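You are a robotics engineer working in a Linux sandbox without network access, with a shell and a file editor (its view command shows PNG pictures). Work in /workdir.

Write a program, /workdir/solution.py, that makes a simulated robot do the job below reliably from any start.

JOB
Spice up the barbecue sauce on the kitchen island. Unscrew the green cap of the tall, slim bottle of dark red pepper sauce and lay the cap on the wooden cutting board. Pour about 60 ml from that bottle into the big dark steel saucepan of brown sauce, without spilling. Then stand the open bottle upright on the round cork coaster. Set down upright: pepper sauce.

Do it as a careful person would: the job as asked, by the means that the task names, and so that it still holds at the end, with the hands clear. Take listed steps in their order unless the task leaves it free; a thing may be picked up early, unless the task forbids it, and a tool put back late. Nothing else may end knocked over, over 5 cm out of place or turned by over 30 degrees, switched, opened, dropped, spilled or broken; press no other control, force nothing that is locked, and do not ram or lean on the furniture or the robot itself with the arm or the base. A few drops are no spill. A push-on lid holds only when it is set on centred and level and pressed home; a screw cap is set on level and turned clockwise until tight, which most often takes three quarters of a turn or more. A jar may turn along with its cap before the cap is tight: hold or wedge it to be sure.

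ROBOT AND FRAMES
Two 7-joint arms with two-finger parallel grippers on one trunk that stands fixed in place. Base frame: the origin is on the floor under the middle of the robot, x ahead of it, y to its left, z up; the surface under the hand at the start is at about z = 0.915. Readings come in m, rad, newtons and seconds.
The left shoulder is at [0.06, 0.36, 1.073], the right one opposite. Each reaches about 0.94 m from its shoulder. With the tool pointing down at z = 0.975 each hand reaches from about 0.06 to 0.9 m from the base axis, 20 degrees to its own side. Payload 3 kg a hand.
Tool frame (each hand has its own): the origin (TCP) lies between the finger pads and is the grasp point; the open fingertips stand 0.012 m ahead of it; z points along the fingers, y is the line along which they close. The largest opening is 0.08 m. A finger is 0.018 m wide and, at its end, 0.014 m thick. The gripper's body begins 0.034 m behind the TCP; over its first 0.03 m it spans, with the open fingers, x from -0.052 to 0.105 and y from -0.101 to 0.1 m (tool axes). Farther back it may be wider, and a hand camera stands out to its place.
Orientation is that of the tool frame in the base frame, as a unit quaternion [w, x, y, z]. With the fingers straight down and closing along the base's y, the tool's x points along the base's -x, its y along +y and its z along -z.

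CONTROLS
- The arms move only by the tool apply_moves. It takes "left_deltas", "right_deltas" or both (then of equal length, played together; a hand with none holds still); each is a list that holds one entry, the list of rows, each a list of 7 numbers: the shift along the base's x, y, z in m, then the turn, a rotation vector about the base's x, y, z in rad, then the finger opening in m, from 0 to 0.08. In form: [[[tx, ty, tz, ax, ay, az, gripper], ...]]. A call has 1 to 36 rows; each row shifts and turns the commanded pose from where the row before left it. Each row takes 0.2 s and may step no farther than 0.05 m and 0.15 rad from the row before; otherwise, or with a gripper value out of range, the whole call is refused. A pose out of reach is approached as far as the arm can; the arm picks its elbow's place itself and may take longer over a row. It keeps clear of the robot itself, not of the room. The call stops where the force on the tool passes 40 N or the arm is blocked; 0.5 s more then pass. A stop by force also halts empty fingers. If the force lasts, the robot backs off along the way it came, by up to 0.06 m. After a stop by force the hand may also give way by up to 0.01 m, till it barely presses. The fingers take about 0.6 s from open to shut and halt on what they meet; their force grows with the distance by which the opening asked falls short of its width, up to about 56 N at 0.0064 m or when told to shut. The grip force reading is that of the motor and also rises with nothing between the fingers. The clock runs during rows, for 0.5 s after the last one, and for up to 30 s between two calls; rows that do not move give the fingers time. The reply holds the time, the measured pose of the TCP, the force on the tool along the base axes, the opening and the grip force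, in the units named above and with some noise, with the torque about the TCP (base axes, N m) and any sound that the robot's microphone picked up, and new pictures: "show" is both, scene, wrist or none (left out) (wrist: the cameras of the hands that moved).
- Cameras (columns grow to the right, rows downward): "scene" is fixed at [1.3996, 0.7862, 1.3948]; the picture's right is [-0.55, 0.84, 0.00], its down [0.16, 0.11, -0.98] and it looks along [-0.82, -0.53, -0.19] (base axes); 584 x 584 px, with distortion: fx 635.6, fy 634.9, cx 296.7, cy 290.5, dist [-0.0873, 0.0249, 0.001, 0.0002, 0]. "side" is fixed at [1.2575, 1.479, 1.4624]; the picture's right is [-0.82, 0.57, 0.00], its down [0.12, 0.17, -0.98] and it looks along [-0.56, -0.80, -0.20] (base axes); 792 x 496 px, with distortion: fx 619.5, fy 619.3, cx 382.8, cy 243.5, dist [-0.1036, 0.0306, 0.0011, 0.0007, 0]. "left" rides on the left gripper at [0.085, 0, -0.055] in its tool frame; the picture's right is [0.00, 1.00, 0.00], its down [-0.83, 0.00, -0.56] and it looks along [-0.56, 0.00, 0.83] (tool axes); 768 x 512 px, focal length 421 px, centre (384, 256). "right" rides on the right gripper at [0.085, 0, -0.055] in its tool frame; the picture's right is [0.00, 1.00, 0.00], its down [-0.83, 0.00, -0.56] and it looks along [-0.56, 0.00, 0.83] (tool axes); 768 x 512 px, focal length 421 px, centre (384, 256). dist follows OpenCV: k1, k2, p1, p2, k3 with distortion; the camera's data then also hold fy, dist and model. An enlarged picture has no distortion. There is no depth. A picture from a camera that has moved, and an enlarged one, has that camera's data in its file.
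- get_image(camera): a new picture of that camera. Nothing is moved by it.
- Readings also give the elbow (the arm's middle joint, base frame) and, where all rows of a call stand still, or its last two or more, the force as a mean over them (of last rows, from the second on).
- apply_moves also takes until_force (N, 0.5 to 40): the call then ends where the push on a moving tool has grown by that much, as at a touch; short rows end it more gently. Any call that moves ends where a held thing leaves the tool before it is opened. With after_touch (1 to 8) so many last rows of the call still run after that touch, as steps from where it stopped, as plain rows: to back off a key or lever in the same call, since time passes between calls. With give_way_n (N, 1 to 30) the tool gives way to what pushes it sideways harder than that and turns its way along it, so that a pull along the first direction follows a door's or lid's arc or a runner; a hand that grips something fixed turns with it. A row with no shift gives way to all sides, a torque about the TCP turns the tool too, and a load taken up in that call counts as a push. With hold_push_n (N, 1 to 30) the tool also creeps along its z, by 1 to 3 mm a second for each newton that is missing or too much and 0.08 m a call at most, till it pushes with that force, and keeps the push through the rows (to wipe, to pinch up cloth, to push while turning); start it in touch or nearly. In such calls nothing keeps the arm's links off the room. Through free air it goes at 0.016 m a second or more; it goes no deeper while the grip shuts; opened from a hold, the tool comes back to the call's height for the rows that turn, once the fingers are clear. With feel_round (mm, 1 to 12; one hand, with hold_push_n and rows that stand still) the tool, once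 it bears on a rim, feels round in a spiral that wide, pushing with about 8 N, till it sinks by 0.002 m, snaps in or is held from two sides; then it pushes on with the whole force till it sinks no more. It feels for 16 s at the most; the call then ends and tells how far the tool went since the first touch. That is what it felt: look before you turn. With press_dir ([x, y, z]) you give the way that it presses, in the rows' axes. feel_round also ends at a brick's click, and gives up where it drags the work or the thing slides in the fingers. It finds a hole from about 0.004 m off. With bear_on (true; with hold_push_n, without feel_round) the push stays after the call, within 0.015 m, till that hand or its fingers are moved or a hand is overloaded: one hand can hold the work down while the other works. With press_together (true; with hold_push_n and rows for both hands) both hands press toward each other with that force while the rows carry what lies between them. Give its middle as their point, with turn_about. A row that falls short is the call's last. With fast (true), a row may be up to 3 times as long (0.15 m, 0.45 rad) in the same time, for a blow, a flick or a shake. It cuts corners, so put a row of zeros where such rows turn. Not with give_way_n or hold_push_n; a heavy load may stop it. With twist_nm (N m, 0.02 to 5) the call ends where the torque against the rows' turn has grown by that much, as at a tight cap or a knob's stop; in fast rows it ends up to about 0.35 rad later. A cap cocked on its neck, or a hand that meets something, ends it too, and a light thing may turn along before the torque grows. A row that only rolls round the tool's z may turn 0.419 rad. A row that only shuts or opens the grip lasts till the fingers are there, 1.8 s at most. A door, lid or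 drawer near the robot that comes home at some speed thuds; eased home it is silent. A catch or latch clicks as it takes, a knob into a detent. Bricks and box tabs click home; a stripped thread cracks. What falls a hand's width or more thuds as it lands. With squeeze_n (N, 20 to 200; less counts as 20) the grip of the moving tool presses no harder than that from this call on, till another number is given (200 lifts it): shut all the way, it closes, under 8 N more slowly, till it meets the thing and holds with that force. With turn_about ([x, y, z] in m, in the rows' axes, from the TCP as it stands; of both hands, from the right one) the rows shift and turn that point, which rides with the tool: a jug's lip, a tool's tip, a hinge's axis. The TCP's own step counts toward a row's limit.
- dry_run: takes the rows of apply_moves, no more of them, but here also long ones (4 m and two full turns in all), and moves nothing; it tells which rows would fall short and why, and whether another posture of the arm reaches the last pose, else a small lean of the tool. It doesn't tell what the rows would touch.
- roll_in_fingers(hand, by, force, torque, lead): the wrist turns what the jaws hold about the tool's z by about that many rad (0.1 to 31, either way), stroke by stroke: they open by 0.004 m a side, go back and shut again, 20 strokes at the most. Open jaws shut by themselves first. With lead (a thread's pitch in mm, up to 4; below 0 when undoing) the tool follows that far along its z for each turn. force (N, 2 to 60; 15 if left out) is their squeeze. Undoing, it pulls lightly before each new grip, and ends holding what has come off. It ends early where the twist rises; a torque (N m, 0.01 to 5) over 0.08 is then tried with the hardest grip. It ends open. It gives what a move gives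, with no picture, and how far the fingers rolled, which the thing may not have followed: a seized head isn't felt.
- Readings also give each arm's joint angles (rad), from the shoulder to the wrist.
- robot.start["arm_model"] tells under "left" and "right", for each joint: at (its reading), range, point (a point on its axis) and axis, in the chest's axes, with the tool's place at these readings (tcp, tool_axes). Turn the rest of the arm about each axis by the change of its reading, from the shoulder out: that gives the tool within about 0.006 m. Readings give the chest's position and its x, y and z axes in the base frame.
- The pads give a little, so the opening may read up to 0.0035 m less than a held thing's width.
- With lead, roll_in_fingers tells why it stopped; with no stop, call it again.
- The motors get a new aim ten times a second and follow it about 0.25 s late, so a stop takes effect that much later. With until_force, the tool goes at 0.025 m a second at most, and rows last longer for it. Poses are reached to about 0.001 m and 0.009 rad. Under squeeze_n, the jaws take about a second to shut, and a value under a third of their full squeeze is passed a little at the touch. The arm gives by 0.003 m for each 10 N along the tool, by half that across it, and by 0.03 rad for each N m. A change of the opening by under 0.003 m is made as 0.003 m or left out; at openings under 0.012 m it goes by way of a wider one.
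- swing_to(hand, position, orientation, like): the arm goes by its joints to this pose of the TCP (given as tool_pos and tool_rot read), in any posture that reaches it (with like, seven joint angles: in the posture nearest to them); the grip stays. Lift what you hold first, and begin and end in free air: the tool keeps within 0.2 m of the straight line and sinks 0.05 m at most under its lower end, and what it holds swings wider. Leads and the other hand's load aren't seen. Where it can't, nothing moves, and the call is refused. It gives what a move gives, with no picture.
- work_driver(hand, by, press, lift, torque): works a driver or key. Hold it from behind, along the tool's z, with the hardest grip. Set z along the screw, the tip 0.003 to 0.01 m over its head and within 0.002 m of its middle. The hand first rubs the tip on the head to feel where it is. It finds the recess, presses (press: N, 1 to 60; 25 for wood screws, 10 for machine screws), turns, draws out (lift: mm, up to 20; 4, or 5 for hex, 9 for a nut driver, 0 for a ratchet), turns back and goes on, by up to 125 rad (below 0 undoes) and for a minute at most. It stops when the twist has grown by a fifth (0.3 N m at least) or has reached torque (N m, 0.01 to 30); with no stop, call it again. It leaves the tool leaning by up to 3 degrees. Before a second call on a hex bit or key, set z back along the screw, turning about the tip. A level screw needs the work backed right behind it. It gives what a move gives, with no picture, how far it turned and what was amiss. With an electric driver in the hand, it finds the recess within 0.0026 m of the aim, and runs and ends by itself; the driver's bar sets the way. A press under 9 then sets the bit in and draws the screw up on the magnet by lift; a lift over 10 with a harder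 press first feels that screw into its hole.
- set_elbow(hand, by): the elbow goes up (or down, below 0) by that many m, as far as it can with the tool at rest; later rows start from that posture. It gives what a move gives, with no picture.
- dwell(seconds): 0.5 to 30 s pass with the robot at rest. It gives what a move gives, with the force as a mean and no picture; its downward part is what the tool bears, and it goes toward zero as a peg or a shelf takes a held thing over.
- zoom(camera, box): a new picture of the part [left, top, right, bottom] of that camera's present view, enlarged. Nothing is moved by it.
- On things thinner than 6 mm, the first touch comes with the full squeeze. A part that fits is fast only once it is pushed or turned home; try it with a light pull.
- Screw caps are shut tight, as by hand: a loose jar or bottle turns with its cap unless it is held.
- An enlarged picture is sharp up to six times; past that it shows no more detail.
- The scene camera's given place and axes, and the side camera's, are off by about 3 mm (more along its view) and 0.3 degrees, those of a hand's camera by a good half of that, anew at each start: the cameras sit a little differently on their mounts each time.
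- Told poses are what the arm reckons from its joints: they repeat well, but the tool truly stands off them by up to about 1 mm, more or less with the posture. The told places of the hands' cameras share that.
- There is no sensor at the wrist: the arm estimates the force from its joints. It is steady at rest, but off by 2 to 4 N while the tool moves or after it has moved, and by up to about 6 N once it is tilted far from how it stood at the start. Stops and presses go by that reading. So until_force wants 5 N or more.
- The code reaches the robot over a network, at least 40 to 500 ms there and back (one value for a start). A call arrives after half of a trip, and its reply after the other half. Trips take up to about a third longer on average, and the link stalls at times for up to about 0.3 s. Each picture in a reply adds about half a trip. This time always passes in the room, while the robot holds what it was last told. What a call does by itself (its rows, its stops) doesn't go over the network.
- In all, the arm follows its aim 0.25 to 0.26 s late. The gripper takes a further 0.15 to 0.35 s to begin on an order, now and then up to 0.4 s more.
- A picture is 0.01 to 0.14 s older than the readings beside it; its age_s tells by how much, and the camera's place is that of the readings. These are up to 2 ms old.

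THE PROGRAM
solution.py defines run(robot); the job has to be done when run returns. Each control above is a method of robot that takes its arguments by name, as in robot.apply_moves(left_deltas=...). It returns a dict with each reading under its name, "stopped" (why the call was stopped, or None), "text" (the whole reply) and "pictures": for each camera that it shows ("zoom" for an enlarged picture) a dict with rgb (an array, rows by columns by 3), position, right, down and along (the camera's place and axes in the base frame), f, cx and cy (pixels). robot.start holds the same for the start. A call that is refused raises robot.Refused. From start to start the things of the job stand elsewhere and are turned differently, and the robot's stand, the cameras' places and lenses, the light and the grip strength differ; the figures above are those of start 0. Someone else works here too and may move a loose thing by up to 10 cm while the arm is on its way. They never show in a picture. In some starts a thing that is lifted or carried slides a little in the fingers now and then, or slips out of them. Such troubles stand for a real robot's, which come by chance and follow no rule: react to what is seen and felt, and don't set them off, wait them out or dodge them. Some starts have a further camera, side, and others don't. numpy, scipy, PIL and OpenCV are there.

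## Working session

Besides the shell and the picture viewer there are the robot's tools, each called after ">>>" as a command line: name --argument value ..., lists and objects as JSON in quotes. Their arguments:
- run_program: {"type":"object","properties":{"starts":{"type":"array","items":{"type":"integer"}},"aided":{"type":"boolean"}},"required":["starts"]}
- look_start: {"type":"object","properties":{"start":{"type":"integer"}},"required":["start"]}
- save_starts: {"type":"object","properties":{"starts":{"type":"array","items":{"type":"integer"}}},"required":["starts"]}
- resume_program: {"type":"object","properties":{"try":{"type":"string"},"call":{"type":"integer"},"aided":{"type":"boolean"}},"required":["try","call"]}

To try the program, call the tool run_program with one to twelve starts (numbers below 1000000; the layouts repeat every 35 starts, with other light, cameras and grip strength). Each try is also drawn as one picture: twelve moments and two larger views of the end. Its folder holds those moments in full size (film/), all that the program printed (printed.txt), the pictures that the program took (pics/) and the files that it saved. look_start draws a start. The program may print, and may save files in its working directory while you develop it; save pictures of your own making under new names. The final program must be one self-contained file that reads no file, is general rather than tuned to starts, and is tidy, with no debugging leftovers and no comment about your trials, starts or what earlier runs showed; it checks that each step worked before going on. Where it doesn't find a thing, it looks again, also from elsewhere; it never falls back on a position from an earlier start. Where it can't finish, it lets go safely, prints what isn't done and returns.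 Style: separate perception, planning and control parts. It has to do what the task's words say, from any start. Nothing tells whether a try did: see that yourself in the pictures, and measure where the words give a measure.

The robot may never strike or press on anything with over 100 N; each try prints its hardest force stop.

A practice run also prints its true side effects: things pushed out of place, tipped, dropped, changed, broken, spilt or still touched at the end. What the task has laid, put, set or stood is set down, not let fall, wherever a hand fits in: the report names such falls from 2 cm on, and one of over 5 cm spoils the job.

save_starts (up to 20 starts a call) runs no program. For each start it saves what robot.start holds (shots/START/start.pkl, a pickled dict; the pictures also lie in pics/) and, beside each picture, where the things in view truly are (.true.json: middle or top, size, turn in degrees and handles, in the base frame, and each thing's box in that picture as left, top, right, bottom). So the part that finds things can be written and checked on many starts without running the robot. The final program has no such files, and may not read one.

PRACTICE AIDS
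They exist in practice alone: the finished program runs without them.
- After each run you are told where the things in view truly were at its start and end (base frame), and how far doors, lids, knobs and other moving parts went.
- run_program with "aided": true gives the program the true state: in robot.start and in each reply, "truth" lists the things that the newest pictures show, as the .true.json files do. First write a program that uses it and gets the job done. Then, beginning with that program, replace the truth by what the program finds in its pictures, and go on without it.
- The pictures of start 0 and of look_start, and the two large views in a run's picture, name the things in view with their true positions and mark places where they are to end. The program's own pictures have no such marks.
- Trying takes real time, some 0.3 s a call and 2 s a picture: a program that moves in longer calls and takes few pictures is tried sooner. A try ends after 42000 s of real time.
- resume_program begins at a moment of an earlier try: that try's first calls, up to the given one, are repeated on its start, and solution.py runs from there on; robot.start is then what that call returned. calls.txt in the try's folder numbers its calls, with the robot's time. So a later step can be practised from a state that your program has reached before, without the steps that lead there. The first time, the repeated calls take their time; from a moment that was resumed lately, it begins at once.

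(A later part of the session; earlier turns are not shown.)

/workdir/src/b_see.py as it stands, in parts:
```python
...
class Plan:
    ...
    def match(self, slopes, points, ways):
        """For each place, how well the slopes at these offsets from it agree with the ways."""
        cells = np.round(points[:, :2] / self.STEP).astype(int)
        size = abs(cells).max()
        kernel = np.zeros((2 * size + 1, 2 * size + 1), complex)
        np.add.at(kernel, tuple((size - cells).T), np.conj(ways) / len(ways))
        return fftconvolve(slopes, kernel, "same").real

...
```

```bash
cd /workdir && cat src/a_head.py src/c_plan.py; cat runs/015_start4144/solution.py; cat runs/015_start4144/printed.txt | head -60
```

```text
"""Pour a measure of pepper sauce into the saucepan.

The right hand lifts the bottle by its cap and the left takes it by the body. The right unscrews
the cap and lays it on the board. The left pours in portions and reads the sauce level through the
glass between them. The right then takes the bottle by the neck and stands it on the coaster.

Lengths are in metres, angles in degrees, volumes in millilitres; places are in the base frame.
"""
from collections import namedtuple

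import cv2
import numpy as np
from scipy.optimize import brentq, least_squares
from scipy.signal import fftconvolve
from scipy.spatial.transform import Rotation

# ======================================================================================
# What is known of the job and its things
# ======================================================================================

PORTION = 60.0
UP = np.array([0.0, 0.0, 1.0])
COUNTER_Z = 0.915
SHOULDER = {"left": np.array([0.06, 0.36, 1.073]), "right": np.array([0.06, -0.36, 1.073])}
FARTHEST_MOVED = 0.11

# The bottle: heights above its foot, and the glass's outer radius at them.
GLASS_H = np.array([0.002, 0.138, 0.146, 0.160, 0.179, 0.190, 0.196, 0.253])
GLASS_R = np.array([0.0291, 0.0291, 0.0279, 0.0242, 0.0183, 0.0154, 0.0148, 0.0148])
GLASS_WALL = 0.0021
LIP_H = GLASS_H[-1]
SLEEVE_H = 0.181
CAP_R = 0.0175
CAP_TOP_H = 0.256
CAP_HEIGHT = 0.030
BODY_R, NECK_R = GLASS_R[0], GLASS_R[-1]

BOARD_SIZE = np.array([0.306, 0.433])
BOARD_Z = COUNTER_Z + 0.022
PAN_R = 0.096
PAN_RIM_Z = BOARD_Z + 0.12
COASTER_R = 0.05
COASTER_Z = COUNTER_Z + 0.008


def turn(axis, degrees):
    return Rotation.from_rotvec(np.radians(degrees) * np.asarray(axis, float)).as_matrix()


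def unit(vector):
    return vector / np.linalg.norm(vector)


def at_height(place, z):
    return np.array([place[0], place[1], z])


def flat_distance(a, b):
    return float(np.hypot(a[0] - b[0], a[1] - b[1]))


def bore_at(height):
    return np.interp(height, GLASS_H, GLASS_R) - GLASS_WALL




# ======================================================================================
# Planning
# ======================================================================================

Pose = namedtuple("Pose", "place axes")

CAMERA_IN_TOOL = np.array([0.085, 0.0, -0.055])
CAMERA_LEAN = 34.0
TRAVEL_Z = 1.40
HANDOVER = np.array([0.38, -0.05, TRAVEL_Z])
HANDOVER_HEADING = -110.0
CARRY_GRIP_H = 0.230
CAP_GRIP_H = 0.241
BODY_GRIP_H = 0.104
NECK_GRIP_H = 0.228
LOOSE_CAP_GRIP_H = CAP_GRIP_H - (CAP_TOP_H - CAP_HEIGHT)


def pointing_down(yaw=0.0, pitch=0.0):
    """Tool axes with the fingers down and the camera facing the yaw; pitch tips its view downward."""
    return turn(UP, yaw) @ turn([0, 1, 0], 180 + pitch)


def pointing_level(heading, roll=0.0):
    """Tool axes with the fingers level along the heading and, before the roll, the camera on top."""
    return turn(UP, heading) @ turn([0, 1, 0], 90) @ turn(UP, 180 + roll)


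LEFT_ASIDE = Pose(np.array([0.56, 0.45, 1.27]), pointing_level(-75))


def bearing(origin, target):
    return float(np.degrees(np.arctan2(target[1] - origin[1], target[0] - origin[0])))


def stretch(side, pose):
    """How far the wrist's centre is from the shoulder in a pose."""
    fingers = pose.axes[:, 2]
    flange = pose.place - 0.21 * fingers - SHOULDER[side]
    return np.linalg.norm(flange - 0.088 * unit(flange - (flange @ fingers) * fingers))


def within_reach(side, pose):
    """The pose, drawn in toward the shoulder as far as the arm needs to reach it with ease."""
    step = 0.005 * unit(at_height(SHOULDER[side] - pose.place, 0))
    while stretch(side, pose) > 0.685:
        pose = Pose(pose.place + step, pose.axes)
    return pose


def survey_poses(side):
    """Poses high over the counter from which a hand's camera covers its side of the island."""
    places = {"right": [(0.33, -0.12), (0.42, -0.30), (0.30, -0.36), (0.42, -0.02)],
              "left": [(0.40, 0.28), (0.50, 0.36), (0.33, 0.45), (0.45, 0.20)]}[side]
    return [within_reach(side, Pose(at_height(place, TRAVEL_Z), pointing_down(0, 20))) for place in places]


def view_poses(side, target, yaw, z, farthest):
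    """Poses that keep a target clear of the fingers in the picture: the best one, and others beside it.

    The hand comes as nearly over the target as it can without going farther out from its shoulder.
    """
    share = min(1.0, farthest / flat_distance(SHOULDER[side], target))
    place = at_height(SHOULDER[side] + share * (target - SHOULDER[side]), z)
    pitch = 0.0
    for _ in range(3):
        sight = (target - place - pointing_down(yaw, pitch) @ CAMERA_IN_TOOL) @ turn(UP, yaw)
        pitch = np.clip(CAMERA_LEAN - 6 - np.degrees(np.arctan2(sight[0], -sight[2])), -25, 22)
    return [within_reach(side, Pose(place + turn(UP, yaw) @ [-back, left, 0], pointing_down(yaw, pitch)))
            for back, left in ((0.0, 0.0), (0.0, -0.08), (0.05, 0.06), (0.12, 0.0))]


def rows_between(start, end, opening, pace, spin):
    shift = end.place - start.place
    rotation = Rotation.from_matrix(end.axes @ start.axes.T).as_rotvec()
    count = int(np.ceil(max(np.linalg.norm(shift) / pace, np.degrees(np.linalg.norm(rotation)) / spin, 1)))
    return [[*(shift / count).tolist(), *(rotation / count).tolist(), opening]] * count


def room_at(places, room, spot):
    """How far from a spot the board is bare."""
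    return np.max(room - np.linalg.norm(places - spot, axis=1), initial=0.0)


def choose_cap_spot(places, room, pan):
    """A bare place on the board with room for the fingers, away from the pan and near the right arm."""
    from_pan = np.linalg.norm((places - pan)[:, :2], axis=1)
    from_arm = np.linalg.norm((places - SHOULDER["right"])[:, :2], axis=1)
    merit = 4 * np.minimum(room, 0.036) + 2 * np.minimum(from_pan, 0.2) - 0.3 * from_arm
    usable = (room > CAP_R + 0.006) & (from_pan > 0.16)
    return places[np.where(usable, merit, -np.inf).argmax()] if usable.any() else None


def cap_laying_axes(spot, pan):
    """The hand broadside to the pan, leaning back as far as the arm needs to reach the spot."""
    outward = bearing(SHOULDER["right"], spot)
    yaw = np.clip(bearing(spot, pan), outward - 30, outward + 30)
    lean = np.degrees(max(0.0, flat_distance(SHOULDER["right"], spot) - 0.765) / 0.207)
    return turn(turn(UP, outward)[:, 1], -lean) @ pointing_down(yaw)


def coaster_axes(coaster):
    """The hand turned so that it passes between the tall things round the coaster."""
    return pointing_down(np.interp(flat_distance(SHOULDER["right"], coaster), [0.22, 0.3], [-55, -30]))


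def coaster_view_poses(coaster):
    """Poses from which the coaster shows beside the bottle that hangs from the hand."""
    places = [[max(coaster[0] - back, 0.26), coaster[1] + left, TRAVEL_Z]
              for back, left in ((0.03, 0.20), (0.08, 0.29), (0.0, 0.13), (0.12, 0.20))]
    return [Pose(np.array(place), pointing_down()) for place in places]


def way_down(place, axes):
    """The right hand's poses from the travel height to just over the tall things at a place."""
    return [within_reach("right", Pose(at_height(place, z), axes)) for z in (TRAVEL_Z, TRAVEL_Z - 0.05)]


class PourPath:
    """Poses of the left hand that tip the bottle from beyond the pan till its lip is over the middle."""

    def __init__(self, pan, lip_from_grip):
        for self.heading in range(-75, -20, 5):
            self.place = pan + turn(UP, self.heading)[:, 1] * (lip_from_grip + 0.016)
            wrist = self.place - 0.207 * turn(UP, self.heading)[:, 0]
            if flat_distance(SHOULDER["left"], wrist) < 0.70:
                break

    def pose(self, tilt):
        over_rim = np.interp(tilt, [0, 50, 78], [0.183, 0.133, 0.078])
        return Pose(self.place + over_rim * UP, pointing_level(self.heading, tilt))


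def volume_upright(level):
    heights = np.linspace(GLASS_H[0], level, 300)
    return 1e6 * np.pi * np.mean(bore_at(heights) ** 2) * (level - GLASS_H[0])


def volume_tilted(tilt):
    """What the bottle holds at a tilt when the sauce just reaches its lip."""
    heights = np.linspace(GLASS_H[0], LIP_H, 300)
    bore = bore_at(heights)
    wet = np.clip(((LIP_H - heights) / np.tan(np.radians(tilt)) - bore[-1]) / bore, -1, 1)
    areas = bore ** 2 * (np.arcsin(wet) + wet * np.sqrt(1 - wet ** 2) + np.pi / 2)
    return 1e6 * areas.mean() * (LIP_H - GLASS_H[0])


def brink(volume):
    """The tilt at which this much sauce reaches the lip."""
    return brentq(lambda tilt: volume_tilted(tilt) - volume, 30, 110)


class Flow:
    """How the thick sauce runs in one portion.

    It starts to run a little past the brink, and in the time of a portion a share of what the bottle
    can't hold at that tilt runs out. That lag is corrected by each portion that is measured.
    """

    SHARE = 0.65

    def __init__(self):
        self.lag = 1.7

    def tilts(self, volume, amount):
        """The tilt in each row of a portion: up from short of the brink, a hold, and back."""
        start, most = brink(volume), brink(volume - amount / self.SHARE) + self.lag
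        return [start - 9, start - 6, *np.linspace(start - 4, most, 6), *[most] * 14,
                *np.linspace(most, start - 8, 5)[1:], *[start - 8] * 5]

    def learn(self, volume, wanted, poured):
        miss = brink(volume - wanted / self.SHARE) - brink(volume - poured / self.SHARE)
        self.lag += np.clip(0.7 * miss, -0.6, 0.6)
import numpy as np, cv2
def run(robot):
    def show(tag, r):
        b=[(t['centre'],t.get('tilt')) for t in r.get('truth',[]) if t['name']=='pepper sauce bottle']
        print(tag, r.get('time_s'), *[(h[0], r.get(h+'_tool_pos'), r.get(h+'_width'), r.get(h+'_finger_force'), r.get(h+'_ft_force')) for h in ('left','right')], b, r.get('stopped'))
    def pics(n):
        ims=[]
        for c in ('right','left','scene'):
            r=robot.get_image(camera=c); im=r['pictures'][c]['rgb'][...,::-1]
            ims.append(cv2.resize(im,(im.shape[1]*400//im.shape[0],400)))
            if c=='right': print([(t['centre'],t.get('tilt')) for t in r.get('truth',[]) if t['name']=='pepper sauce bottle'])
        cv2.imwrite(f'p{n}.png',np.hstack(ims))
    show('start',robot.start); pics(0)
    r=robot.apply_moves(left_deltas=[[[0,0,0,0,0,0,.08]]]); show('open',r); print(r['text'][-600:]); pics(1)
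    r=robot.dwell(seconds=1); show('dwell',r); pics(2)
start 161.4 ('l', [0.381, -0.0496, 1.2796], 0.0564, 39.4, [-0.8, 0.0, -8.4]) ('r', [0.3802, -0.0548, 1.4012], 0.0282, 43.9, [-1.2, -0.4, -0.5]) [([0.381, -0.05, 1.298], 0)] None
[([0.381, -0.05, 1.298], 0)]
open 163.2 ('l', [0.377, -0.0497, 1.2795], 0.0789, 0.2, [-9.7, 4.2, -8.1]) ('r', [0.3842, -0.0575, 1.4014], 0.0282, 44.3, [9.4, -4.1, -0.2]) [([0.387, -0.054, 1.298], 1)] None
005, 2.309, 1.649, 1.395, 1.121]
left_elbow: [0.044, 0.371, 1.3988]
right_tool_pos: [0.3842, -0.0575, 1.4014]
right_tool_rot: [0.006, -0.569, 0.822, -0.01]
right_ft_force: [9.4, -4.1, -0.2]
right_mean force: [6.4, -3.44, -0.25]
right_ft_torque: [-0.29, -0.35, -0.13]
right_width: 0.0282
right_finger_force: 44.3
right_joint angles: [0.389, -0.201, 0.302, 1.412, 0.042, 1.913, -0.511]
right_elbow: [0.0639, -0.3319, 1.398]
left joints allow a turn about the tool's z of: [4.712, -0.873]
chest position: [0.0001, 0.0, 1.073]
chest axes: [[1.0, 0.0, -0.0001], [0.0, 1.0, 0.0001], [0.0001, -0.0001, 1.0]]
[([0.387, -0.054, 1.298], 1)]
dwell 165.3 ('l', [0.377, -0.0496, 1.2796], 0.0789, 0.1, [-9.7, 4.2, -7.9]) ('r', [0.3841, -0.0574, 1.4014], 0.0282, 44.1, [9.3, -4.1, -0.3]) [([0.387, -0.054, 1.298], 1)] None
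[([0.387, -0.054, 1.298], 1)]
```

View /workdir/runs/015_start4144/p0.png

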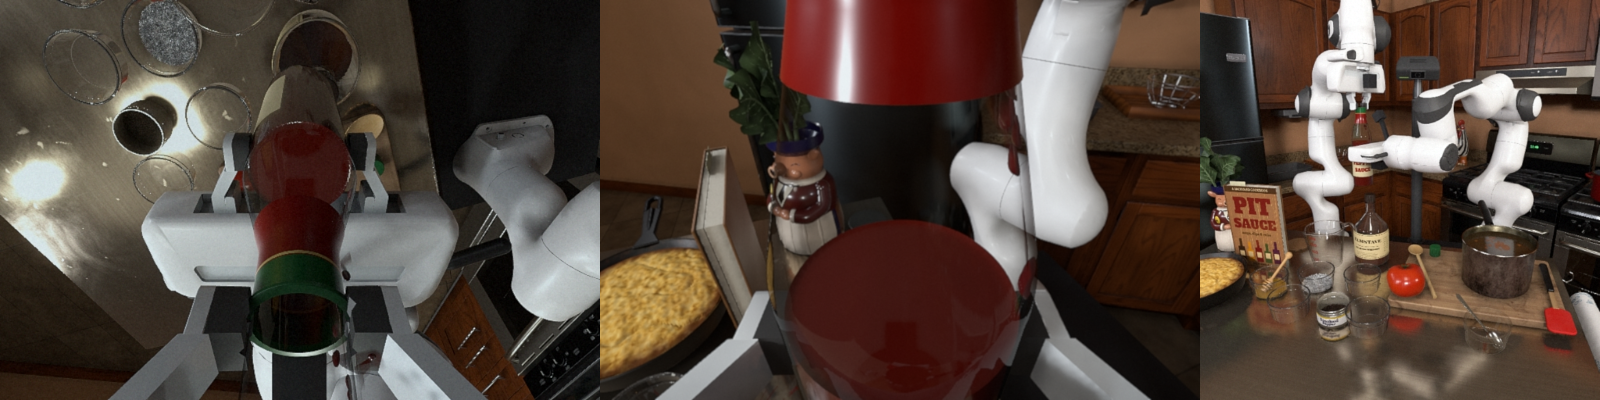

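View /workdir/runs/015_start4144/p1.png

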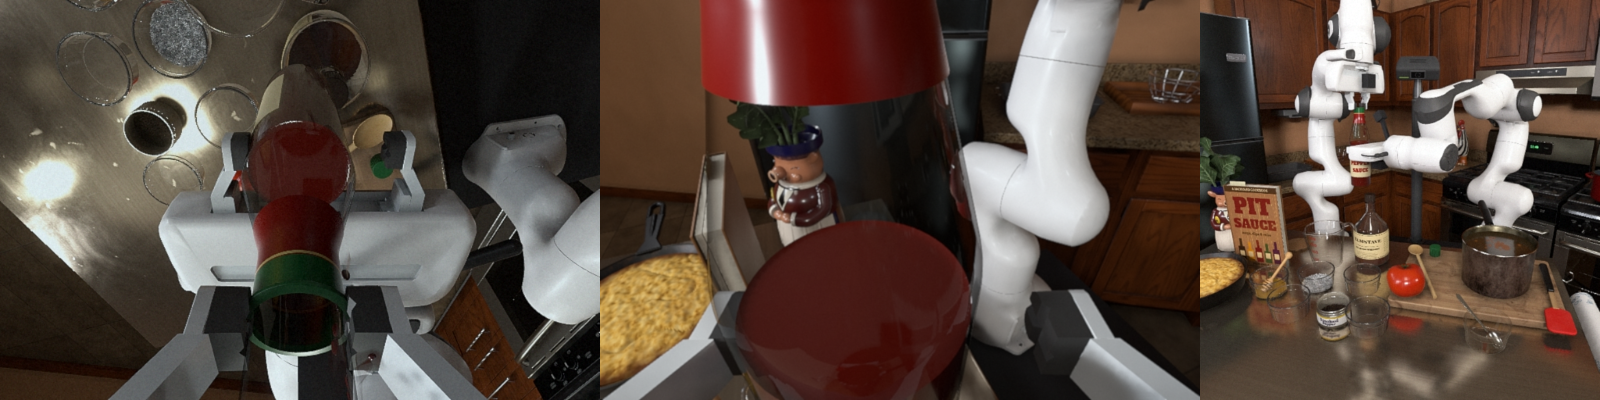

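View /workdir/runs/015_start4144/p2.png

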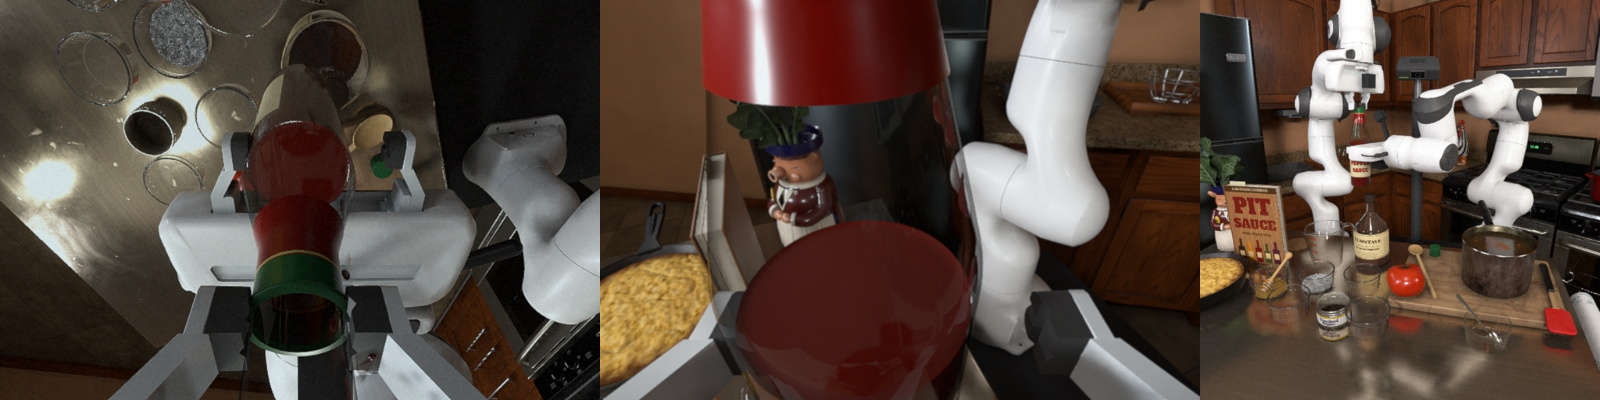

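```bash
cd /workdir && cat my/spy.py; cat my/mk.sh; head -c 1500 runs/014_start4144/log.txt; cat my/hand2.py
```

```text
# ---------------- development wrapper (not part of the final program) ----------------
import pickle, inspect, time as _time, traceback
np.set_printoptions(precision=4, suppress=True, linewidth=250, legacy='1.25')
def _log(*a):
    with open('log.txt', 'a') as f: print(*a, file=f)
def _caller():
    names = [f.function for f in inspect.stack()[2:9]]
    steps = [n for n in names if n in Job.__dict__ and n not in ('search', '__init__')]
    return '.'.join(steps[::-1]) or names[0]
class _Spy:
    def __init__(s, robot):
        s.r = robot; s.start = {k: v for k, v in robot.start.items() if k != 'truth'}; s.Refused = robot.Refused
        s.T = {}; s.st = dict(robot.start); s.n = 0; s.calls = 0; s.see(robot.start)
    def see(s, r):
        for t in r.get('truth', []):
            n = t['name']
            if n == 'lid': n = 'cap' if t['size'][2] == .03 else 'lid'
            old = s.T.get(n)
            if old and n in ('cork coaster', 'steel saucepan', 'wooden cutting board', 'tomato', 'wooden spoon', 'whiskey bottle', 'glass measuring jug', 'cookbook', 'pig-shaped vase') and np.abs(np.array(old['centre']) - t['centre']).max() > .003: _log('!!! MOVED', n, old['centre'], t['centre'])
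            s.T[n] = t
    def pose(s, h):
        w, x, y, z = s.st[h + '_tool_rot']; return np.array(s.st[h + '_tool_pos']), Rotation.from_quat([x, y, z, w]).as_matrix()
    def __getattr__(s, name):
        def call(**k):
            r = getattr(s.r, name)(**k); s.see(r); s.calls += 1; who = _caller()
            if name == 'get_image':
                c = k['camera']; p = dict(r['pictures'][c]); p['rgb'] = cv2.imencode('.png', p['rgb'])[1]; s.n += 1
                seen = [t['name'] for t in r.get('truth', [])]
                pickle.dump(dict(pic=p, cam=c, T=dict(s.T), seen=seen, pose={h: s.pose(h) for h in ('left', 'right')}, width={h: s.st[h + '_width'] for h in ('left', 'right')}), open(f'd_{s.n:02d}_{who}.pkl', 'wb'))
                b = s.T.get('pepper sauce bottle'); extra = ''
                if b and 'pepper sauce bottle' in seen:
                    pp, R = s.pose(c); extra = f"bottle {b['centre']} tilt {b.get('tilt')} inhand {np.round((np.array(b['centre']) - pp) @ R * 1e3)}"
                if 'cap' in s.T and 'lid' in seen: pp, R = s.pose(c); extra += f" cap {np.round((np.array(s.T['cap']['centre']) - pp) @ R * 1e3)} t{s.T['cap'].get('tilt')}"
                _log(f'   #{s.calls} pic{s.n} {c} {who}', extra)
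            else:
                s.st.update(r); st = s.st
                h = k.get('hand') or ('right' if 'right_deltas' in k else 'left')
                heard = [l for l in st['text'].split('\n') if 'sound' in l or 'heard' in l or 'micro' in l or 'rolled' in l or 'strokes' in l or 'short' in l]
                _log(f"#{s.calls} {st['time_s']:6.1f} {who} {name[:5]} {h[0]} p{st[h + '_tool_pos']} q{np.round(st[h + '_joint angles'], 2).tolist()} F{st[h + '_ft_force']} w{st[h + '_width']} g{st[h + '_finger_force']} {st['stopped'] or ''}", *heard)
            return {k: v for k, v in r.items() if k != 'truth'}
        return call
def _wrap(name, owner=None):
    f = getattr(owner, name) if owner else globals()[name]
    def g(*a, **k):
        r = f(*a, **k); _log('      ', name, '->', r if name != 'tilts' else (a[1:], a[0].lag, max(r))); return r
    setattr(owner, name, g) if owner else globals().__setitem__(name, g)
for _n in [n for n in list(globals()) if n.startswith(('find_', 'choose_', 'room_at'))]: _wrap(_n)
_wrap('gauge', Job); _wrap('tilts', Flow)
_run = run
def run(robot):
    try:
        spy = _Spy(robot); _run(spy)
        for c in ('right', 'left', 'scene'): spy.see(robot.get_image(camera=c))
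        T = spy.T; b, c, k, bd = (T.get(n) for n in ('pepper sauce bottle', 'cork coaster', 'cap', 'wooden cutting board'))
        _log('END bottle-coaster', np.round((np.array(b['centre']) - c['centre']) * 1e3), 'tilt', b['tilt'], 'cap-board', np.round((np.array(k['centre']) - bd['centre']) * 1e3), 'tilt', k['tilt'])
    except Exception: _log(traceback.format_exc()); raise
#!/bin/bash
cd /workdir; cat src/a_head.py src/b_see.py src/c_plan.py src/d_act.py > my/clean.py
if [ "$1" = final ]; then cp my/clean.py solution.py; else cat my/clean.py my/spy.py > solution.py; fi
python -c "import solution" && wc -l solution.py
#1    3.6 survey apply l p[0.3995, 0.2795, 1.4005] q[0.42, -0.22, -0.19, 1.39, 0.06, 2.31, 0.27] F[-0.3, 2.4, -0.1] w0.0801 g0.1 
   #2 pic1 left survey bottle [0.264, -0.182, 1.041] tilt 0 inhand [   2. -461.  385.] cap [  42. -461.  277.] t0
       find_board -> Board(middle=array([0.437, 0.298, 0.937]), yaw=0, support=0.5049969520858022)
#3    8.4 survey apply l p[0.4363, 0.2972, 1.4003] q[0.39, -0.09, -0.24, 1.24, 0.05, 2.35, 0.18] F[-1.0, 1.1, -0.8] w0.0801 g0.2 
   #4 pic2 left survey bottle [0.264, -0.182, 1.041] tilt 0 inhand [  26. -479.  398.] cap [  68. -479.  291.] t0
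       find_board -> Board(middle=array([0.437, 0.301, 0.937]), yaw=0, support=0.5146804563303878)
#5   12.6 survey apply l p[0.4364, 0.297, 1.4] q[0.39, -0.09, -0.24, 1.24, 0.05, 2.35, 0.18] F[-1.0, 1.9, -1.0] w0.0801 g0.1 
   #6 pic3 left survey bottle [0.264, -0.182, 1.041] tilt 0 inhand [  27. -479.  397.] cap [  69. -479.  290.] t0
       find_pan -> [0.434 0.349 1.057]
#7   16.3 survey apply r p[0.3299, -0.1197, 1.4005] q[0.19, -0.25, 0.3, 1.42, 0.3, 2.25, 0.63] F[-0.2, 0.2, -0.4] w0.0801 g0.1 
   #8 pic4 right survey bottle [0.264, -0.182, 1.041] tilt 0 inhand [-62. -62. 360.] cap [-22. -62. 252.] t0
       find_coaster -> [ 0.3375 -0.3358  0.923 ]
#9   22.0 survey apply l p[0.4705, 0.1998, 1.3012] q[0.34, -0.21, -0.44, 2.13, 1.32, 1.95, 1.17] F[-1.6, 1.8, -2.2] w0.0801 g0.0 
#10   22.8 lift_bottle apply r p[0.3304, -0.1201, 1.4003] q[0.19, -0.25, 0.3, 1.42, 0.3, 2.25, 0.63] F[-0.4, -0.1, 0.5]import glob,re,sys
for run in sorted(glob.glob(sys.argv[1])):
    L=open(run+'/log.txt').read().split('\n')
    i=[k for k,l in enumerate(L) if 'pic' in l and 'pass_to_right.grip_from_above' in l]
    if not i: continue
    k=i[-1]; ih=re.search(r'inhand (\[.*?\])',L[k]).group(1); nxt=[l for l in L[k:] if l.startswith('#')][:2]
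    after=[l for l in L[k:] if ' pic' in l and 'stand_bottle' in l and 'inhand' in l]
    lf=[l for l in L[:k] if 'pic' in l and ' left pass_to_right' in l][-1]
    cap=[l for l in L if 'pic' in l and 'lift_bottle.grip_from_above' in l][-1]
    print(run[5:].ljust(14),'cap',re.search(r'inhand (\[.*?\])',cap).group(1) if 'inhand' in cap else '','L',re.search(r'tilt \d+ inhand \[.*?\]',lf).group(0),'R',ih,re.search(r'w\S+ g\S+',nxt[0]).group(0),re.search(r'F\[.*?\] w\S+',nxt[1]).group(0),re.search(r'tilt \d+ inhand \[.*?\]',after[0]).group(0) if after else '')
```

```bash
cd /workdir && grep -E '^#[0-9]+ .* (apply|dwell|roll_) l |left (pour|pass|unscrew)|roll_' runs/014_start4144/log.txt | sed -E 's/q\[[^]]*\]//' | cut -c1-200; python my/hand2.py 'runs/01[234]*'
```

```text
#1    3.6 survey apply l p[0.3995, 0.2795, 1.4005]  F[-0.3, 2.4, -0.1] w0.0801 g0.1 
#3    8.4 survey apply l p[0.4363, 0.2972, 1.4003]  F[-1.0, 1.1, -0.8] w0.0801 g0.2 
#5   12.6 survey apply l p[0.4364, 0.297, 1.4]  F[-1.0, 1.9, -1.0] w0.0801 g0.1 
#9   22.0 survey apply l p[0.4705, 0.1998, 1.3012]  F[-1.6, 1.8, -2.2] w0.0801 g0.0 
#21   39.3 pass_to_left apply l p[0.4006, 0.0051, 1.285]  F[-1.6, 2.3, -1.7] w0.0801 g0.1 
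   #22 pic9 left pass_to_left.sight_bottle bottle [0.382, -0.049, 1.296] tilt 0 inhand [11. -1. 57.] cap [126.  -1.  57.] t0
#23   40.4 pass_to_left apply l p[0.3978, -0.0045, 1.2752]  F[-2.4, 2.7, -1.3] w0.0801 g0.1 
#24   42.9 pass_to_left apply l p[0.381, -0.049, 1.2754]  F[-1.6, 0.4, -0.8] w0.0801 g0.0 
#25   44.6 pass_to_left apply l p[0.3815, -0.0493, 1.2759]  F[-0.3, 0.0, -0.9] w0.0575 g43.6 
   #27 pic10 left unscrew_cap.sight_held_bottle.sight_bottle bottle [0.382, -0.049, 1.295] tilt 0 inhand [20. -0. -0.] cap [135.  -1.  -1.] t0
#29   71.2 unscrew_cap roll_ r p[0.3821, -0.0491, 1.4191]  F[-0.3, -0.2, -1.3] w0.0337 g44.4 it has come off its thread and is still held fingers rolled: -7.156 strokes: 3
#32   80.8 unscrew_cap apply l p[0.5611, 0.4499, 1.2706]  F[-3.2, -0.5, -4.3] w0.0571 g43.1 
#47  107.9 pour apply l p[0.5958, 0.3884, 1.2404]  F[-2.8, -1.7, -3.3] w0.0571 g42.8 
#48  110.5 pour.gauge dwell l p[0.596, 0.3885, 1.2402]  F[-2.6, -2.0, -2.6] w0.0571 g42.7 
   #49 pic15 left pour.gauge.sight_held_bottle.sight_bottle bottle [0.596, 0.389, 1.259] tilt 0 inhand [19. -0. -0.] cap [-288.  321.  145.] t0
#52  115.4 pour.pour_portion apply l p[0.5951, 0.3882, 1.1535]  F[-2.2, -1.2, -1.3] w0.0564 g39.9 
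#54  122.3 pour.pour_portion apply l p[0.5953, 0.388, 1.1513]  F[-2.3, -1.3, -2.1] w0.0564 g39.9 
#55  125.7 pour.pour_portion apply l p[0.5956, 0.3877, 1.2409]  F[-2.6, -1.4, -2.1] w0.0564 g39.9 
#56  128.3 pour.gauge dwell l p[0.5955, 0.3877, 1.2407]  F[-2.5, -1.3, -2.1] w0.0564 g39.5 
   #57 pic18 left pour.gauge.sight_held_bottle.sight_bottle bottle [0.596, 0.387, 1.259] tilt 0 inhand [18. -0.  1.] cap [-288.  320.  146.] t0
#60  133.3 pour.pour_portion apply l p[0.5948, 0.3878, 1.1485]  F[-2.4, -1.0, -0.8] w0.0564 g39.3 
#62  140.1 pour.pour_portion apply l p[0.5943, 0.3881, 1.1459]  F[-2.0, -0.3, -3.1] w0.0564 g40.0 
#63  143.5 pour.pour_portion apply l p[0.5954, 0.388, 1.2409]  F[-2.6, 0.4, -3.3] w0.0564 g40.3 
#64  146.1 pour.gauge dwell l p[0.5954, 0.388, 1.2408]  F[-2.5, 0.5, -3.2] w0.0564 g39.9 
   #65 pic21 left pour.gauge.sight_held_bottle.sight_bottle bottle [0.596, 0.387, 1.259] tilt 0 inhand [18. -0.  1.] cap [-289.  319.  146.] t0
#67  155.0 pass_to_right apply l p[0.3808, -0.0496, 1.2795]  F[-1.7, 1.5, -7.8] w0.0564 g39.6 
   #68 pic22 left pass_to_right.sight_held_bottle.sight_bottle bottle [0.381, -0.05, 1.298] tilt 0 inhand [19. -0.  0.] cap [-328.  125. -182.] t0
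#76  162.6 pass_to_right.release_left apply l p[0.3773, -0.0496, 1.2796]  F[-9.1, 5.3, -8.0] w0.0789 g0.0 
#77  163.9 pass_to_right.release_left apply l p[0.3829, -0.0204, 1.279]  F[-3.1, 1.0, -2.9] w0.0801 g0.1 stopped in row 4 (left hand): the force on the tool passed its limit at 47 N (the readings are 
#78  164.7 let_go apply l p[0.3828, -0.0213, 1.2785]  F[-2.3, 0.7, -1.1] w0.0801 g0.1 
012_start13    cap [ -2.  -2. 102.] L tilt 0 inhand [20.  1.  1.] R [ -2.   1. 104.] w0.029 g46.6 F[3.5, 0.7, 0.4] w0.08 tilt 2 inhand [ -6.  -1. 104.]
012_start14    cap [  1.   2. 104.] L tilt 0 inhand [1. 0. 3.] R [  1.   1. 103.] w0.028 g51.9 F[-2.1, 1.9, -1.8] w0.08 tilt 2 inhand [  4.  -0. 103.]
012_start15    cap [ -1.  -1. 103.] L tilt 0 inhand [22.  0.  0.] R [ -0.   1. 101.] w0.0287 g57.4 F[0.6, 1.0, -4.1] w0.0801 tilt 0 inhand [ -1.   0. 101.]
012_start18    cap [  1.   1. 103.] L tilt 1 inhand [23.  0.  2.] R [  0.   2. 101.] w0.0291 g42.2 F[4.0, -1.2, 0.0] w0.0795 tilt 0 inhand [ -0.   0. 101.]
012_start19    cap [ -0.  -0. 103.] L tilt 0 inhand [22. -1.  1.] R [  0.   3. 101.] w0.029 g53.9 F[-1.8, 1.0, -4.0] w0.08 tilt 2 inhand [  3.   1. 102.]
012_start20    cap [  2.   1. 104.] L tilt 1 inhand [22.  0.  4.] R [  1.   3. 101.] w0.029 g45.9 F[-1.3, 0.4, 0.1] w0.0798 tilt 0 inhand [ -0.  -1. 101.]
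012_start21    cap [ -0.   1. 104.] L tilt 0 inhand [21.  0.  1.] R [  0.   2. 101.] w0.0282 g49.2 F[-0.8, 0.2, -1.0] w0.08 tilt 0 inhand [  0.   0. 101.]
012_start8     cap [  2.  -1. 103.] L tilt 1 inhand [21.  0.  3.] R [  3.  -0. 102.] w0.0288 g43.9 F[-1.7, 3.3, 0.0] w0.0796 tilt 1 inhand [  4.  -0. 102.]
013_start16    cap [  1.  -1. 104.] L tilt 0 inhand [18. -0.  3.] R [ -2.  -1. 105.] w0.0281 g56.6 F[-5.0, -3.2, 0.9] w0.0798 tilt 0 inhand [ -3.   0. 105.]
013_start17    cap [ -0.  -1. 103.] L tilt 0 inhand [19.  0.  2.] R [ -4.  -0. 106.] w0.028 g45.9 F[-0.9, 2.5, -1.6] w0.0798 tilt 0 inhand [ -3.  -0. 106.]
013_start18    cap [  0.   1. 104.] L tilt 0 inhand [23. -0.  2.] R [  1.   0. 101.] w0.0286 g42.1 F[2.7, 0.6, 1.4] w0.0795 tilt 0 inhand [  0.   0. 101.]
013_start19    cap [ -0.  -0. 103.] L tilt 0 inhand [21.  1.  1.] R [ -2.   0. 103.] w0.0284 g53.8 F[-3.6, 0.4, -2.7] w0.0796 tilt 0 inhand [ -2.   0. 103.]
013_start23    cap [  1.   0. 104.] L tilt 0 inhand [20.  1.  2.] R [ -1.   1. 104.] w0.0288 g53.4 F[-1.2, 1.9, 0.5] w0.08 tilt 0 inhand [ -1.   1. 104.]
013_start24    cap [ -1.  -2. 104.] L tilt 1 inhand [11. -0.  2.] R [ -4.  -0. 104.] w0.0281 g47.9 F[0.0, 1.2, -1.5] w0.0798 tilt 1 inhand [ -4.   0. 105.]
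013_start25    cap [  1.   1. 105.] L tilt 0 inhand [6. 0. 4.] R [  1.  -0. 105.] w0.0281 g49.9 F[4.0, 0.8, -0.3] w0.0798 tilt 1 inhand [ -1.  -0. 104.]
013_start26    cap [ -0.   1. 104.] L tilt 1 inhand [-10.   1.   2.] R [ -2.   2. 103.] w0.0281 g47.2 F[-3.0, -1.9, -1.6] w0.0798 tilt 1 inhand [ -1.  -0. 102.]
013_start27    cap [ -1.  -0. 104.] L tilt 0 inhand [17. -0.  3.] R [ -3.  -0. 105.] w0.0281 g47.9 F[0.7, -3.1, -1.7] w0.0797 tilt 0 inhand [ -3.   0. 104.]
013_start28    cap [  1.   0. 104.] L tilt 0 inhand [21.  0.  2.] R [ -1.  -0. 102.] w0.0282 g54.5 F[-5.0, -1.8, -5.9] w0.0799 tilt 0 inhand [ -1.   0. 103.]
013_start29    cap [ -1.  -1. 103.] L tilt 0 inhand [21. -1. -0.] R [ -2.  -0. 102.] w0.0289 g46.2 F[-1.1, -1.4, 0.3] w0.0799 tilt 0 inhand [ -2.   2. 101.]
013_start31    cap [  1.  -2. 103.] L tilt 0 inhand [21. -0.  2.] R [ -1.  -1. 103.] w0.0289 g54.4 F[-0.2, -1.6, -1.4] w0.08 tilt 0 inhand [ -0.   1. 103.]
014_start1036  cap [  3.   0. 103.] L tilt 0 inhand [19.  0.  2.] R [  0.   1. 104.] w0.028 g56.1 F[-1.4, 0.5, 4.1] w0.0798 tilt 1 inhand [ -0.  -0. 104.]
014_start2071  cap [  1.   1. 103.] L tilt 0 inhand [21. -0.  1.] R [  0.   1. 102.] w0.0281 g58.1 F[-2.2, -0.7, 0.0] w0.0798 tilt 0 inhand [ -1.   0. 102.]
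014_start3108  cap [  3.   2. 104.] L tilt 0 inhand [ 6. -0.  2.] R [ 3.  0. 99.] w0.0282 g40.6 F[-1.0, 0.8, -1.2] w0.0797 tilt 0 inhand [  3.   0. 100.]
014_start32    cap [ -1.  -2. 104.] L tilt 0 inhand [-2. -1.  2.] R [ -1.  -1. 101.] w0.0288 g57.0 F[-0.6, -1.0, 1.8] w0.08 tilt 0 inhand [ -1.   0. 102.]
014_start33    cap [  0.   1. 104.] L tilt 0 inhand [22. -1.  3.] R [ -0.   1. 102.] w0.0289 g53.6 F[-2.5, 1.3, 1.1] w0.0799 tilt 0 inhand [ -1.   1. 102.]
014_start34    cap [  0.   0. 104.] L tilt 0 inhand [22. -0.  2.] R [ -3.  -1. 102.] w0.0281 g53.3 F[-0.7, 0.9, 0.7] w0.0799 tilt 0 inhand [ -2.   1. 103.]
014_start4144  cap [ -1.   1. 104.] L tilt 0 inhand [19. -0.  0.] R [ -5.   1. 103.] w0.0282 g43.7 F[-9.1, 5.3, -8.0] w0.0789 
014_start5180  cap [  2.   3. 104.] L tilt 0 inhand [25. -0.  2.] R [ 2.  2. 99.] w0.0285 g51.9 F[-0.9, -1.9, 1.7] w0.0801 tilt 1 inhand [  2.   1. 100.]
014_start6217  cap [  0.  -1. 104.] L tilt 0 inhand [21.  0.  1.] R [ -1.  -1. 102.] w0.029 g45.3 F[2.3, 3.6, 1.8] w0.08 tilt 0 inhand [ -1.  -0. 102.]
014_start7250  cap [ -0.  -1. 104.] L tilt 0 inhand [22.  0. -1.] R [ -2.  -2. 101.] w0.0281 g47.9 F[-2.2, -3.5, 0.5] w0.08 tilt 0 inhand [ -2.   1. 102.]
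```

```bash
cd /workdir && cat > my/wid.py <<'E'
import glob,re,sys
for run in sorted(glob.glob(sys.argv[1])):
    try: L=open(run+'/log.txt').read().split('\n')
    except: continue
    out=[]
    for l in L:
        m=re.match(r'#(\d+)\s+\S+ (\S+) \S+ l p.* w(\S+) g(\S+)',l)
        if m and float(m.group(3))<.07: out.append((int(round(float(m.group(3))*1e4))-500,round(float(m.group(4)))))
    print(run[5:].ljust(14),' '.join(f'{w}' for w,g in out),'| g',out[0][1] if out else '',out[-1][1] if out else '')
E
python my/wid.py 'runs/01[234]*'
```

```text
012_start13    68 65 65 65 65 65 65 65 65 65 65 65 63 | g 46 45
012_start14    74 72 72 72 72 72 72 72 72 72 72 72 72 | g 52 50
012_start15    74 74 74 74 74 74 74 74 74 74 74 74 74 | g 57 57
012_start16    59 59 59 59 | g 56 56
012_start17    64 64 64 64 | g 46 47
012_start18    66 66 66 66 66 66 66 66 66 66 66 66 66 | g 42 42
012_start19    66 66 64 64 64 64 64 64 64 64 64 64 64 64 64 64 64 | g 54 53
012_start20    59 59 59 59 59 59 59 59 59 59 59 59 59 | g 46 46
012_start21    70 70 70 70 70 70 70 70 70 70 70 70 70 70 70 | g 49 50
012_start8     60 56 56 56 56 56 56 56 56 56 56 56 56 | g 44 43
013_start16    59 59 59 59 59 59 59 59 59 59 59 59 59 | g 56 55
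013_start17    64 59 59 59 59 59 59 59 59 59 59 59 59 59 59 59 59 | g 46 43
013_start18    66 66 66 66 66 66 66 66 66 66 66 66 66 | g 42 41
013_start19    66 66 66 66 66 66 66 66 66 66 66 66 66 | g 54 54
013_start23    73 70 70 70 70 70 70 70 70 70 70 70 70 | g 53 52
013_start24    68 66 59 59 59 59 59 59 59 59 59 59 59 | g 48 45
013_start25    60 57 57 57 57 57 57 57 57 57 57 57 57 | g 50 49
013_start26    66 66 66 66 59 59 59 59 59 59 59 59 59 | g 47 43
013_start27    64 57 57 57 57 57 57 57 57 57 57 57 57 | g 48 45
013_start28    61 58 58 58 58 58 58 58 58 58 58 58 58 58 58 58 58 | g 54 53
013_start29    73 73 73 73 73 73 73 73 73 73 73 73 73 | g 46 46
013_start31    72 72 72 72 72 72 72 72 72 72 72 72 72 | g 55 54
014_start1036  70 56 56 56 56 56 56 56 56 56 56 56 56 | g 56 49
014_start2071  59 59 59 59 59 59 59 59 59 59 59 59 59 | g 58 57
014_start3108  63 57 57 57 57 57 57 57 57 57 57 57 57 | g 41 39
014_start32    74 74 72 72 72 72 72 72 72 72 72 72 72 72 72 72 72 | g 57 55
014_start33    73 73 73 73 73 73 73 73 73 73 73 73 73 | g 53 53
014_start34    59 59 59 59 59 59 59 59 59 59 59 59 59 | g 55 53
014_start4144  75 71 71 71 64 64 64 64 64 64 64 64 64 | g 44 40
014_start5180  67 64 64 64 64 64 64 64 64 64 64 64 64 | g 51 50
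014_start6217  74 74 74 74 74 73 73 73 73 73 73 73 73 | g 45 45
014_start7250  59 59 59 59 59 59 59 59 59 59 59 59 59 | g 48 48
```

```bash
cd /workdir && cat > solution.py <<'E'
import numpy as np, cv2
from scipy.spatial.transform import Rotation
def run(robot):
    def show(tag, r):
        print(tag.ljust(10), r.get('time_s'), *[(h[0], r.get(h+'_tool_pos'), r.get(h+'_width'), r.get(h+'_finger_force'), r.get(h+'_ft_force')) for h in ('left','right')], r.get('stopped'))
    w,x,y,z=robot.start['left_tool_rot']; R=Rotation.from_quat([x,y,z,w]).as_matrix()
    def mv(tag, d, o=.08, n=1, rot=(0,0,0), **k):
        r=robot.apply_moves(left_deltas=[[[*(R@np.array(d)/1e3/n).tolist(),*(np.radians(rot)/n).tolist(),o]]*n], **k); show(tag,r); return r
    show('start',robot.start)
    mv('open',(0,0,0))
    mv('shut',(0,0,0),0)
    mv('open',(0,0,0))
    mv('up3',(3,0,0))
    mv('down6',(-6,0,0))
    mv('up3',(3,0,0))
    mv('fwd2',(0,0,2))
    mv('fwd2',(0,0,2))
    mv('back4',(0,0,-4))
    mv('back2',(0,0,-2))
    mv('back2',(0,0,-2))
    mv('fwd4',(0,0,4))
    mv('rot+4',(0,0,0),rot=(0,0,4))
    mv('rot-8',(0,0,0),rot=(0,0,-8),n=2)
    mv('rot+4',(0,0,0),rot=(0,0,4))
    for i in range(5): mv('side-3',(0,-3,0))
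    r=robot.get_image(camera='right'); print([(t['centre'],t.get('tilt')) for t in r.get('truth',[]) if t['name']=='pepper sauce bottle'])
E
```

```text
(no output)
```

>>> resume_program --try "014_start4144" --call 75 --aided true

```text
start 4144: the program ran to its end; ended at 181 s after 21 calls; force stops 0; side effects: pepper sauce is still touched; picture: runs/016_start4144/film.png
truly, at the start (base frame, m): pepper sauce bottle middle [0.264, -0.182, 1.041], turned 104.0 degrees; wooden cutting board middle [0.438, 0.299, 0.926], turned 90.0 degrees; steel saucepan middle [0.353, 0.333, 1.011], turned -169.0 degrees; cork coaster middle [0.339, -0.333, 0.919], turned -16.0 degrees; lid middle [0.363, -0.037, 1.127], turned 94.0 degrees; banded bunch of collard greens middle [0.413, -0.539, 1.115], turned 90.0 degrees; lid middle [0.264, -0.182, 1.156], turned 104.0 degrees; whiskey bottle middle [0.363, -0.037, 1.025], turned 94.0 degrees; cookbook middle [0.488, -0.363, 1.052], turned 93.0 degrees; first chapters of the cookbook middle [0.496, -0.362, 1.046], turned to 0.0 degrees (shut 0.0, open 165.0); cookbook cover middle [0.501, -0.361, 1.047], turned to 0.0 degrees (shut 0.0, open 175.0); glass measuring jug middle [0.411, -0.16, 0.978], turned 95.0 degrees; tomato middle [0.541, 0.121, 0.97]; empty ramekin middle [0.532, -0.004, 0.941], turned 90.0 degrees; wooden spoon middle [0.426, 0.143, 0.944], turned -157.0 degrees; pig-shaped vase middle [0.387, -0.56, 1.03], turned 128.0 degrees
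truly, at the end (base frame, m): pepper sauce bottle middle [0.382, -0.051, 1.297], turned 112.0 degrees; wooden cutting board middle [0.438, 0.299, 0.926], turned 90.0 degrees; steel saucepan middle [0.353, 0.333, 1.011], turned -169.0 degrees; cork coaster middle [0.339, -0.333, 0.919], turned -16.0 degrees; lid middle [0.363, -0.037, 1.127], turned 94.0 degrees; whiskey bottle middle [0.363, -0.037, 1.025], turned 94.0 degrees; glass measuring jug middle [0.411, -0.16, 0.978], turned 95.0 degrees; empty ramekin middle [0.532, -0.004, 0.941], turned 90.0 degrees; tomato middle [0.541, 0.121, 0.97]; salt ramekin middle [0.552, -0.133, 0.941], turned 90.0 degrees; wooden spoon middle [0.426, 0.143, 0.944], turned -157.0 degrees; lid middle [0.325, 0.164, 0.952], turned -19.0 degrees; cookbook middle [0.488, -0.363, 1.052], turned 93.0 degrees; cookbook cover middle [0.501, -0.361, 1.047], turned to 0.0 degrees (shut 0.0, open 175.0); first chapters of the cookbook middle [0.496, -0.362, 1.046], turned to 0.0 degrees (shut 0.0, open 165.0); honey dipper middle [0.578, -0.24, 0.962], turned 88.0 degrees
truly, parts that move: first chapters of the cookbook turns from 0 (shut) to 165 (open) degrees: 0 at the start, 0 to 0 on the way, 0 at the end; cookbook cover turns from 0 (shut) to 175 (open) degrees: 0 at the start, 0 to 0 on the way, 0 at the end
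], 0.0282, 43.7, [0.4, -0.4, 0.1]) None
down6      167.9 ('l', [0.3806, -0.0487, 1.2772], 0.0801, 0.0, [-0.7, 1.4, -1.4]) ('r', [0.3803, -0.0549, 1.3995], 0.0282, 43.9, [0.3, -0.1, 0.2]) None
up3        168.7 ('l', [0.3798, -0.0494, 1.2804], 0.0801, 0.1, [-0.2, 0.3, -1.7]) ('r', [0.3802, -0.0549, 1.3995], 0.0282, 44.2, [0.1, -0.1, 0.1]) None
fwd2       169.6 ('l', [0.3794, -0.0515, 1.28], 0.0801, 0.1, [-0.1, 0.8, -1.1]) ('r', [0.3804, -0.0549, 1.3994], 0.0282, 43.8, [0.4, 0.0, 0.1]) None
fwd2       170.3 ('l', [0.3789, -0.0529, 1.2801], 0.0801, 0.2, [-0.2, 1.1, -1.1]) ('r', [0.3804, -0.0549, 1.3994], 0.0282, 43.7, [0.4, -0.1, -0.1]) None
back4      171.2 ('l', [0.3802, -0.0494, 1.28], 0.0801, 0.0, [-1.5, 0.3, -0.7]) ('r', [0.3803, -0.0551, 1.3994], 0.0282, 44.1, [0.5, -0.3, 0.0]) None
back2      172.0 ('l', [0.3812, -0.0474, 1.2801], 0.0801, 0.0, [-2.2, 0.0, -0.7]) ('r', [0.3804, -0.0549, 1.3994], 0.0282, 43.9, [0.5, -0.1, 0.0]) None
back2      172.8 ('l', [0.3818, -0.0453, 1.2801], 0.0801, 0.0, [-3.1, -0.7, -1.7]) ('r', [0.3803, -0.055, 1.3995], 0.0282, 44.2, [0.2, -0.3, 0.1]) None
fwd4       173.6 ('l', [0.3806, -0.0496, 1.2801], 0.0801, 0.0, [-3.2, 0.4, -1.9]) ('r', [0.3803, -0.0548, 1.3994], 0.0282, 43.9, [0.2, -0.1, 0.1]) None
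rot+4      174.6 ('l', [0.3808, -0.0493, 1.2805], 0.0801, 0.0, [-0.9, 1.6, -2.6]) ('r', [0.3801, -0.0548, 1.3994], 0.0282, 43.9, [0.0, 0.2, 0.7]) None
rot-8      175.6 ('l', [0.3807, -0.0494, 1.2799], 0.0801, 0.0, [-2.3, -0.3, -1.2]) ('r', [0.3802, -0.0549, 1.3995], 0.0282, 44.2, [-0.9, -1.3, 0.8]) None
rot+4      176.4 ('l', [0.3807, -0.0494, 1.2791], 0.0801, 0.1, [-1.3, -0.4, -1.7]) ('r', [0.3811, -0.0552, 1.3993], 0.0282, 44.2, [0.0, -2.1, 0.8]) None
side-3     177.2 ('l', [0.3829, -0.0504, 1.2798], 0.0801, 0.1, [-2.0, -0.7, -0.5]) ('r', [0.3801, -0.0549, 1.3994], 0.0282, 43.9, [-0.8, -1.3, 0.2]) None
side-3     178.0 ('l', [0.3861, -0.0512, 1.2797], 0.0801, 0.1, [-2.0, -0.7, -0.6]) ('r', [0.3803, -0.055, 1.3993], 0.0282, 44.0, [-0.7, -1.5, 0.3]) None
side-3     178.8 ('l', [0.3886, -0.0528, 1.28], 0.0801, 0.1, [-1.3, 0.0, -0.8]) ('r', [0.3802, -0.055, 1.3994], 0.0282, 44.3, [-0.9, -1.1, 0.6]) None
side-3     179.6 ('l', [0.3914, -0.0532, 1.2799], 0.0801, 0.2, [-3.0, 0.3, -2.0]) ('r', [0.3803, -0.055, 1.3993], 0.0282, 43.9, [-0.8, -1.2, 0.5]) None
side-3     180.4 ('l', [0.3935, -0.0542, 1.28], 0.0801, 0.1, [-3.6, 0.7, -1.5]) ('r', [0.3808, -0.0551, 1.3997], 0.0282, 44.1, [0.8, -0.9, -0.8]) None
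[([0.382, -0.051, 1.297], 1)]
```

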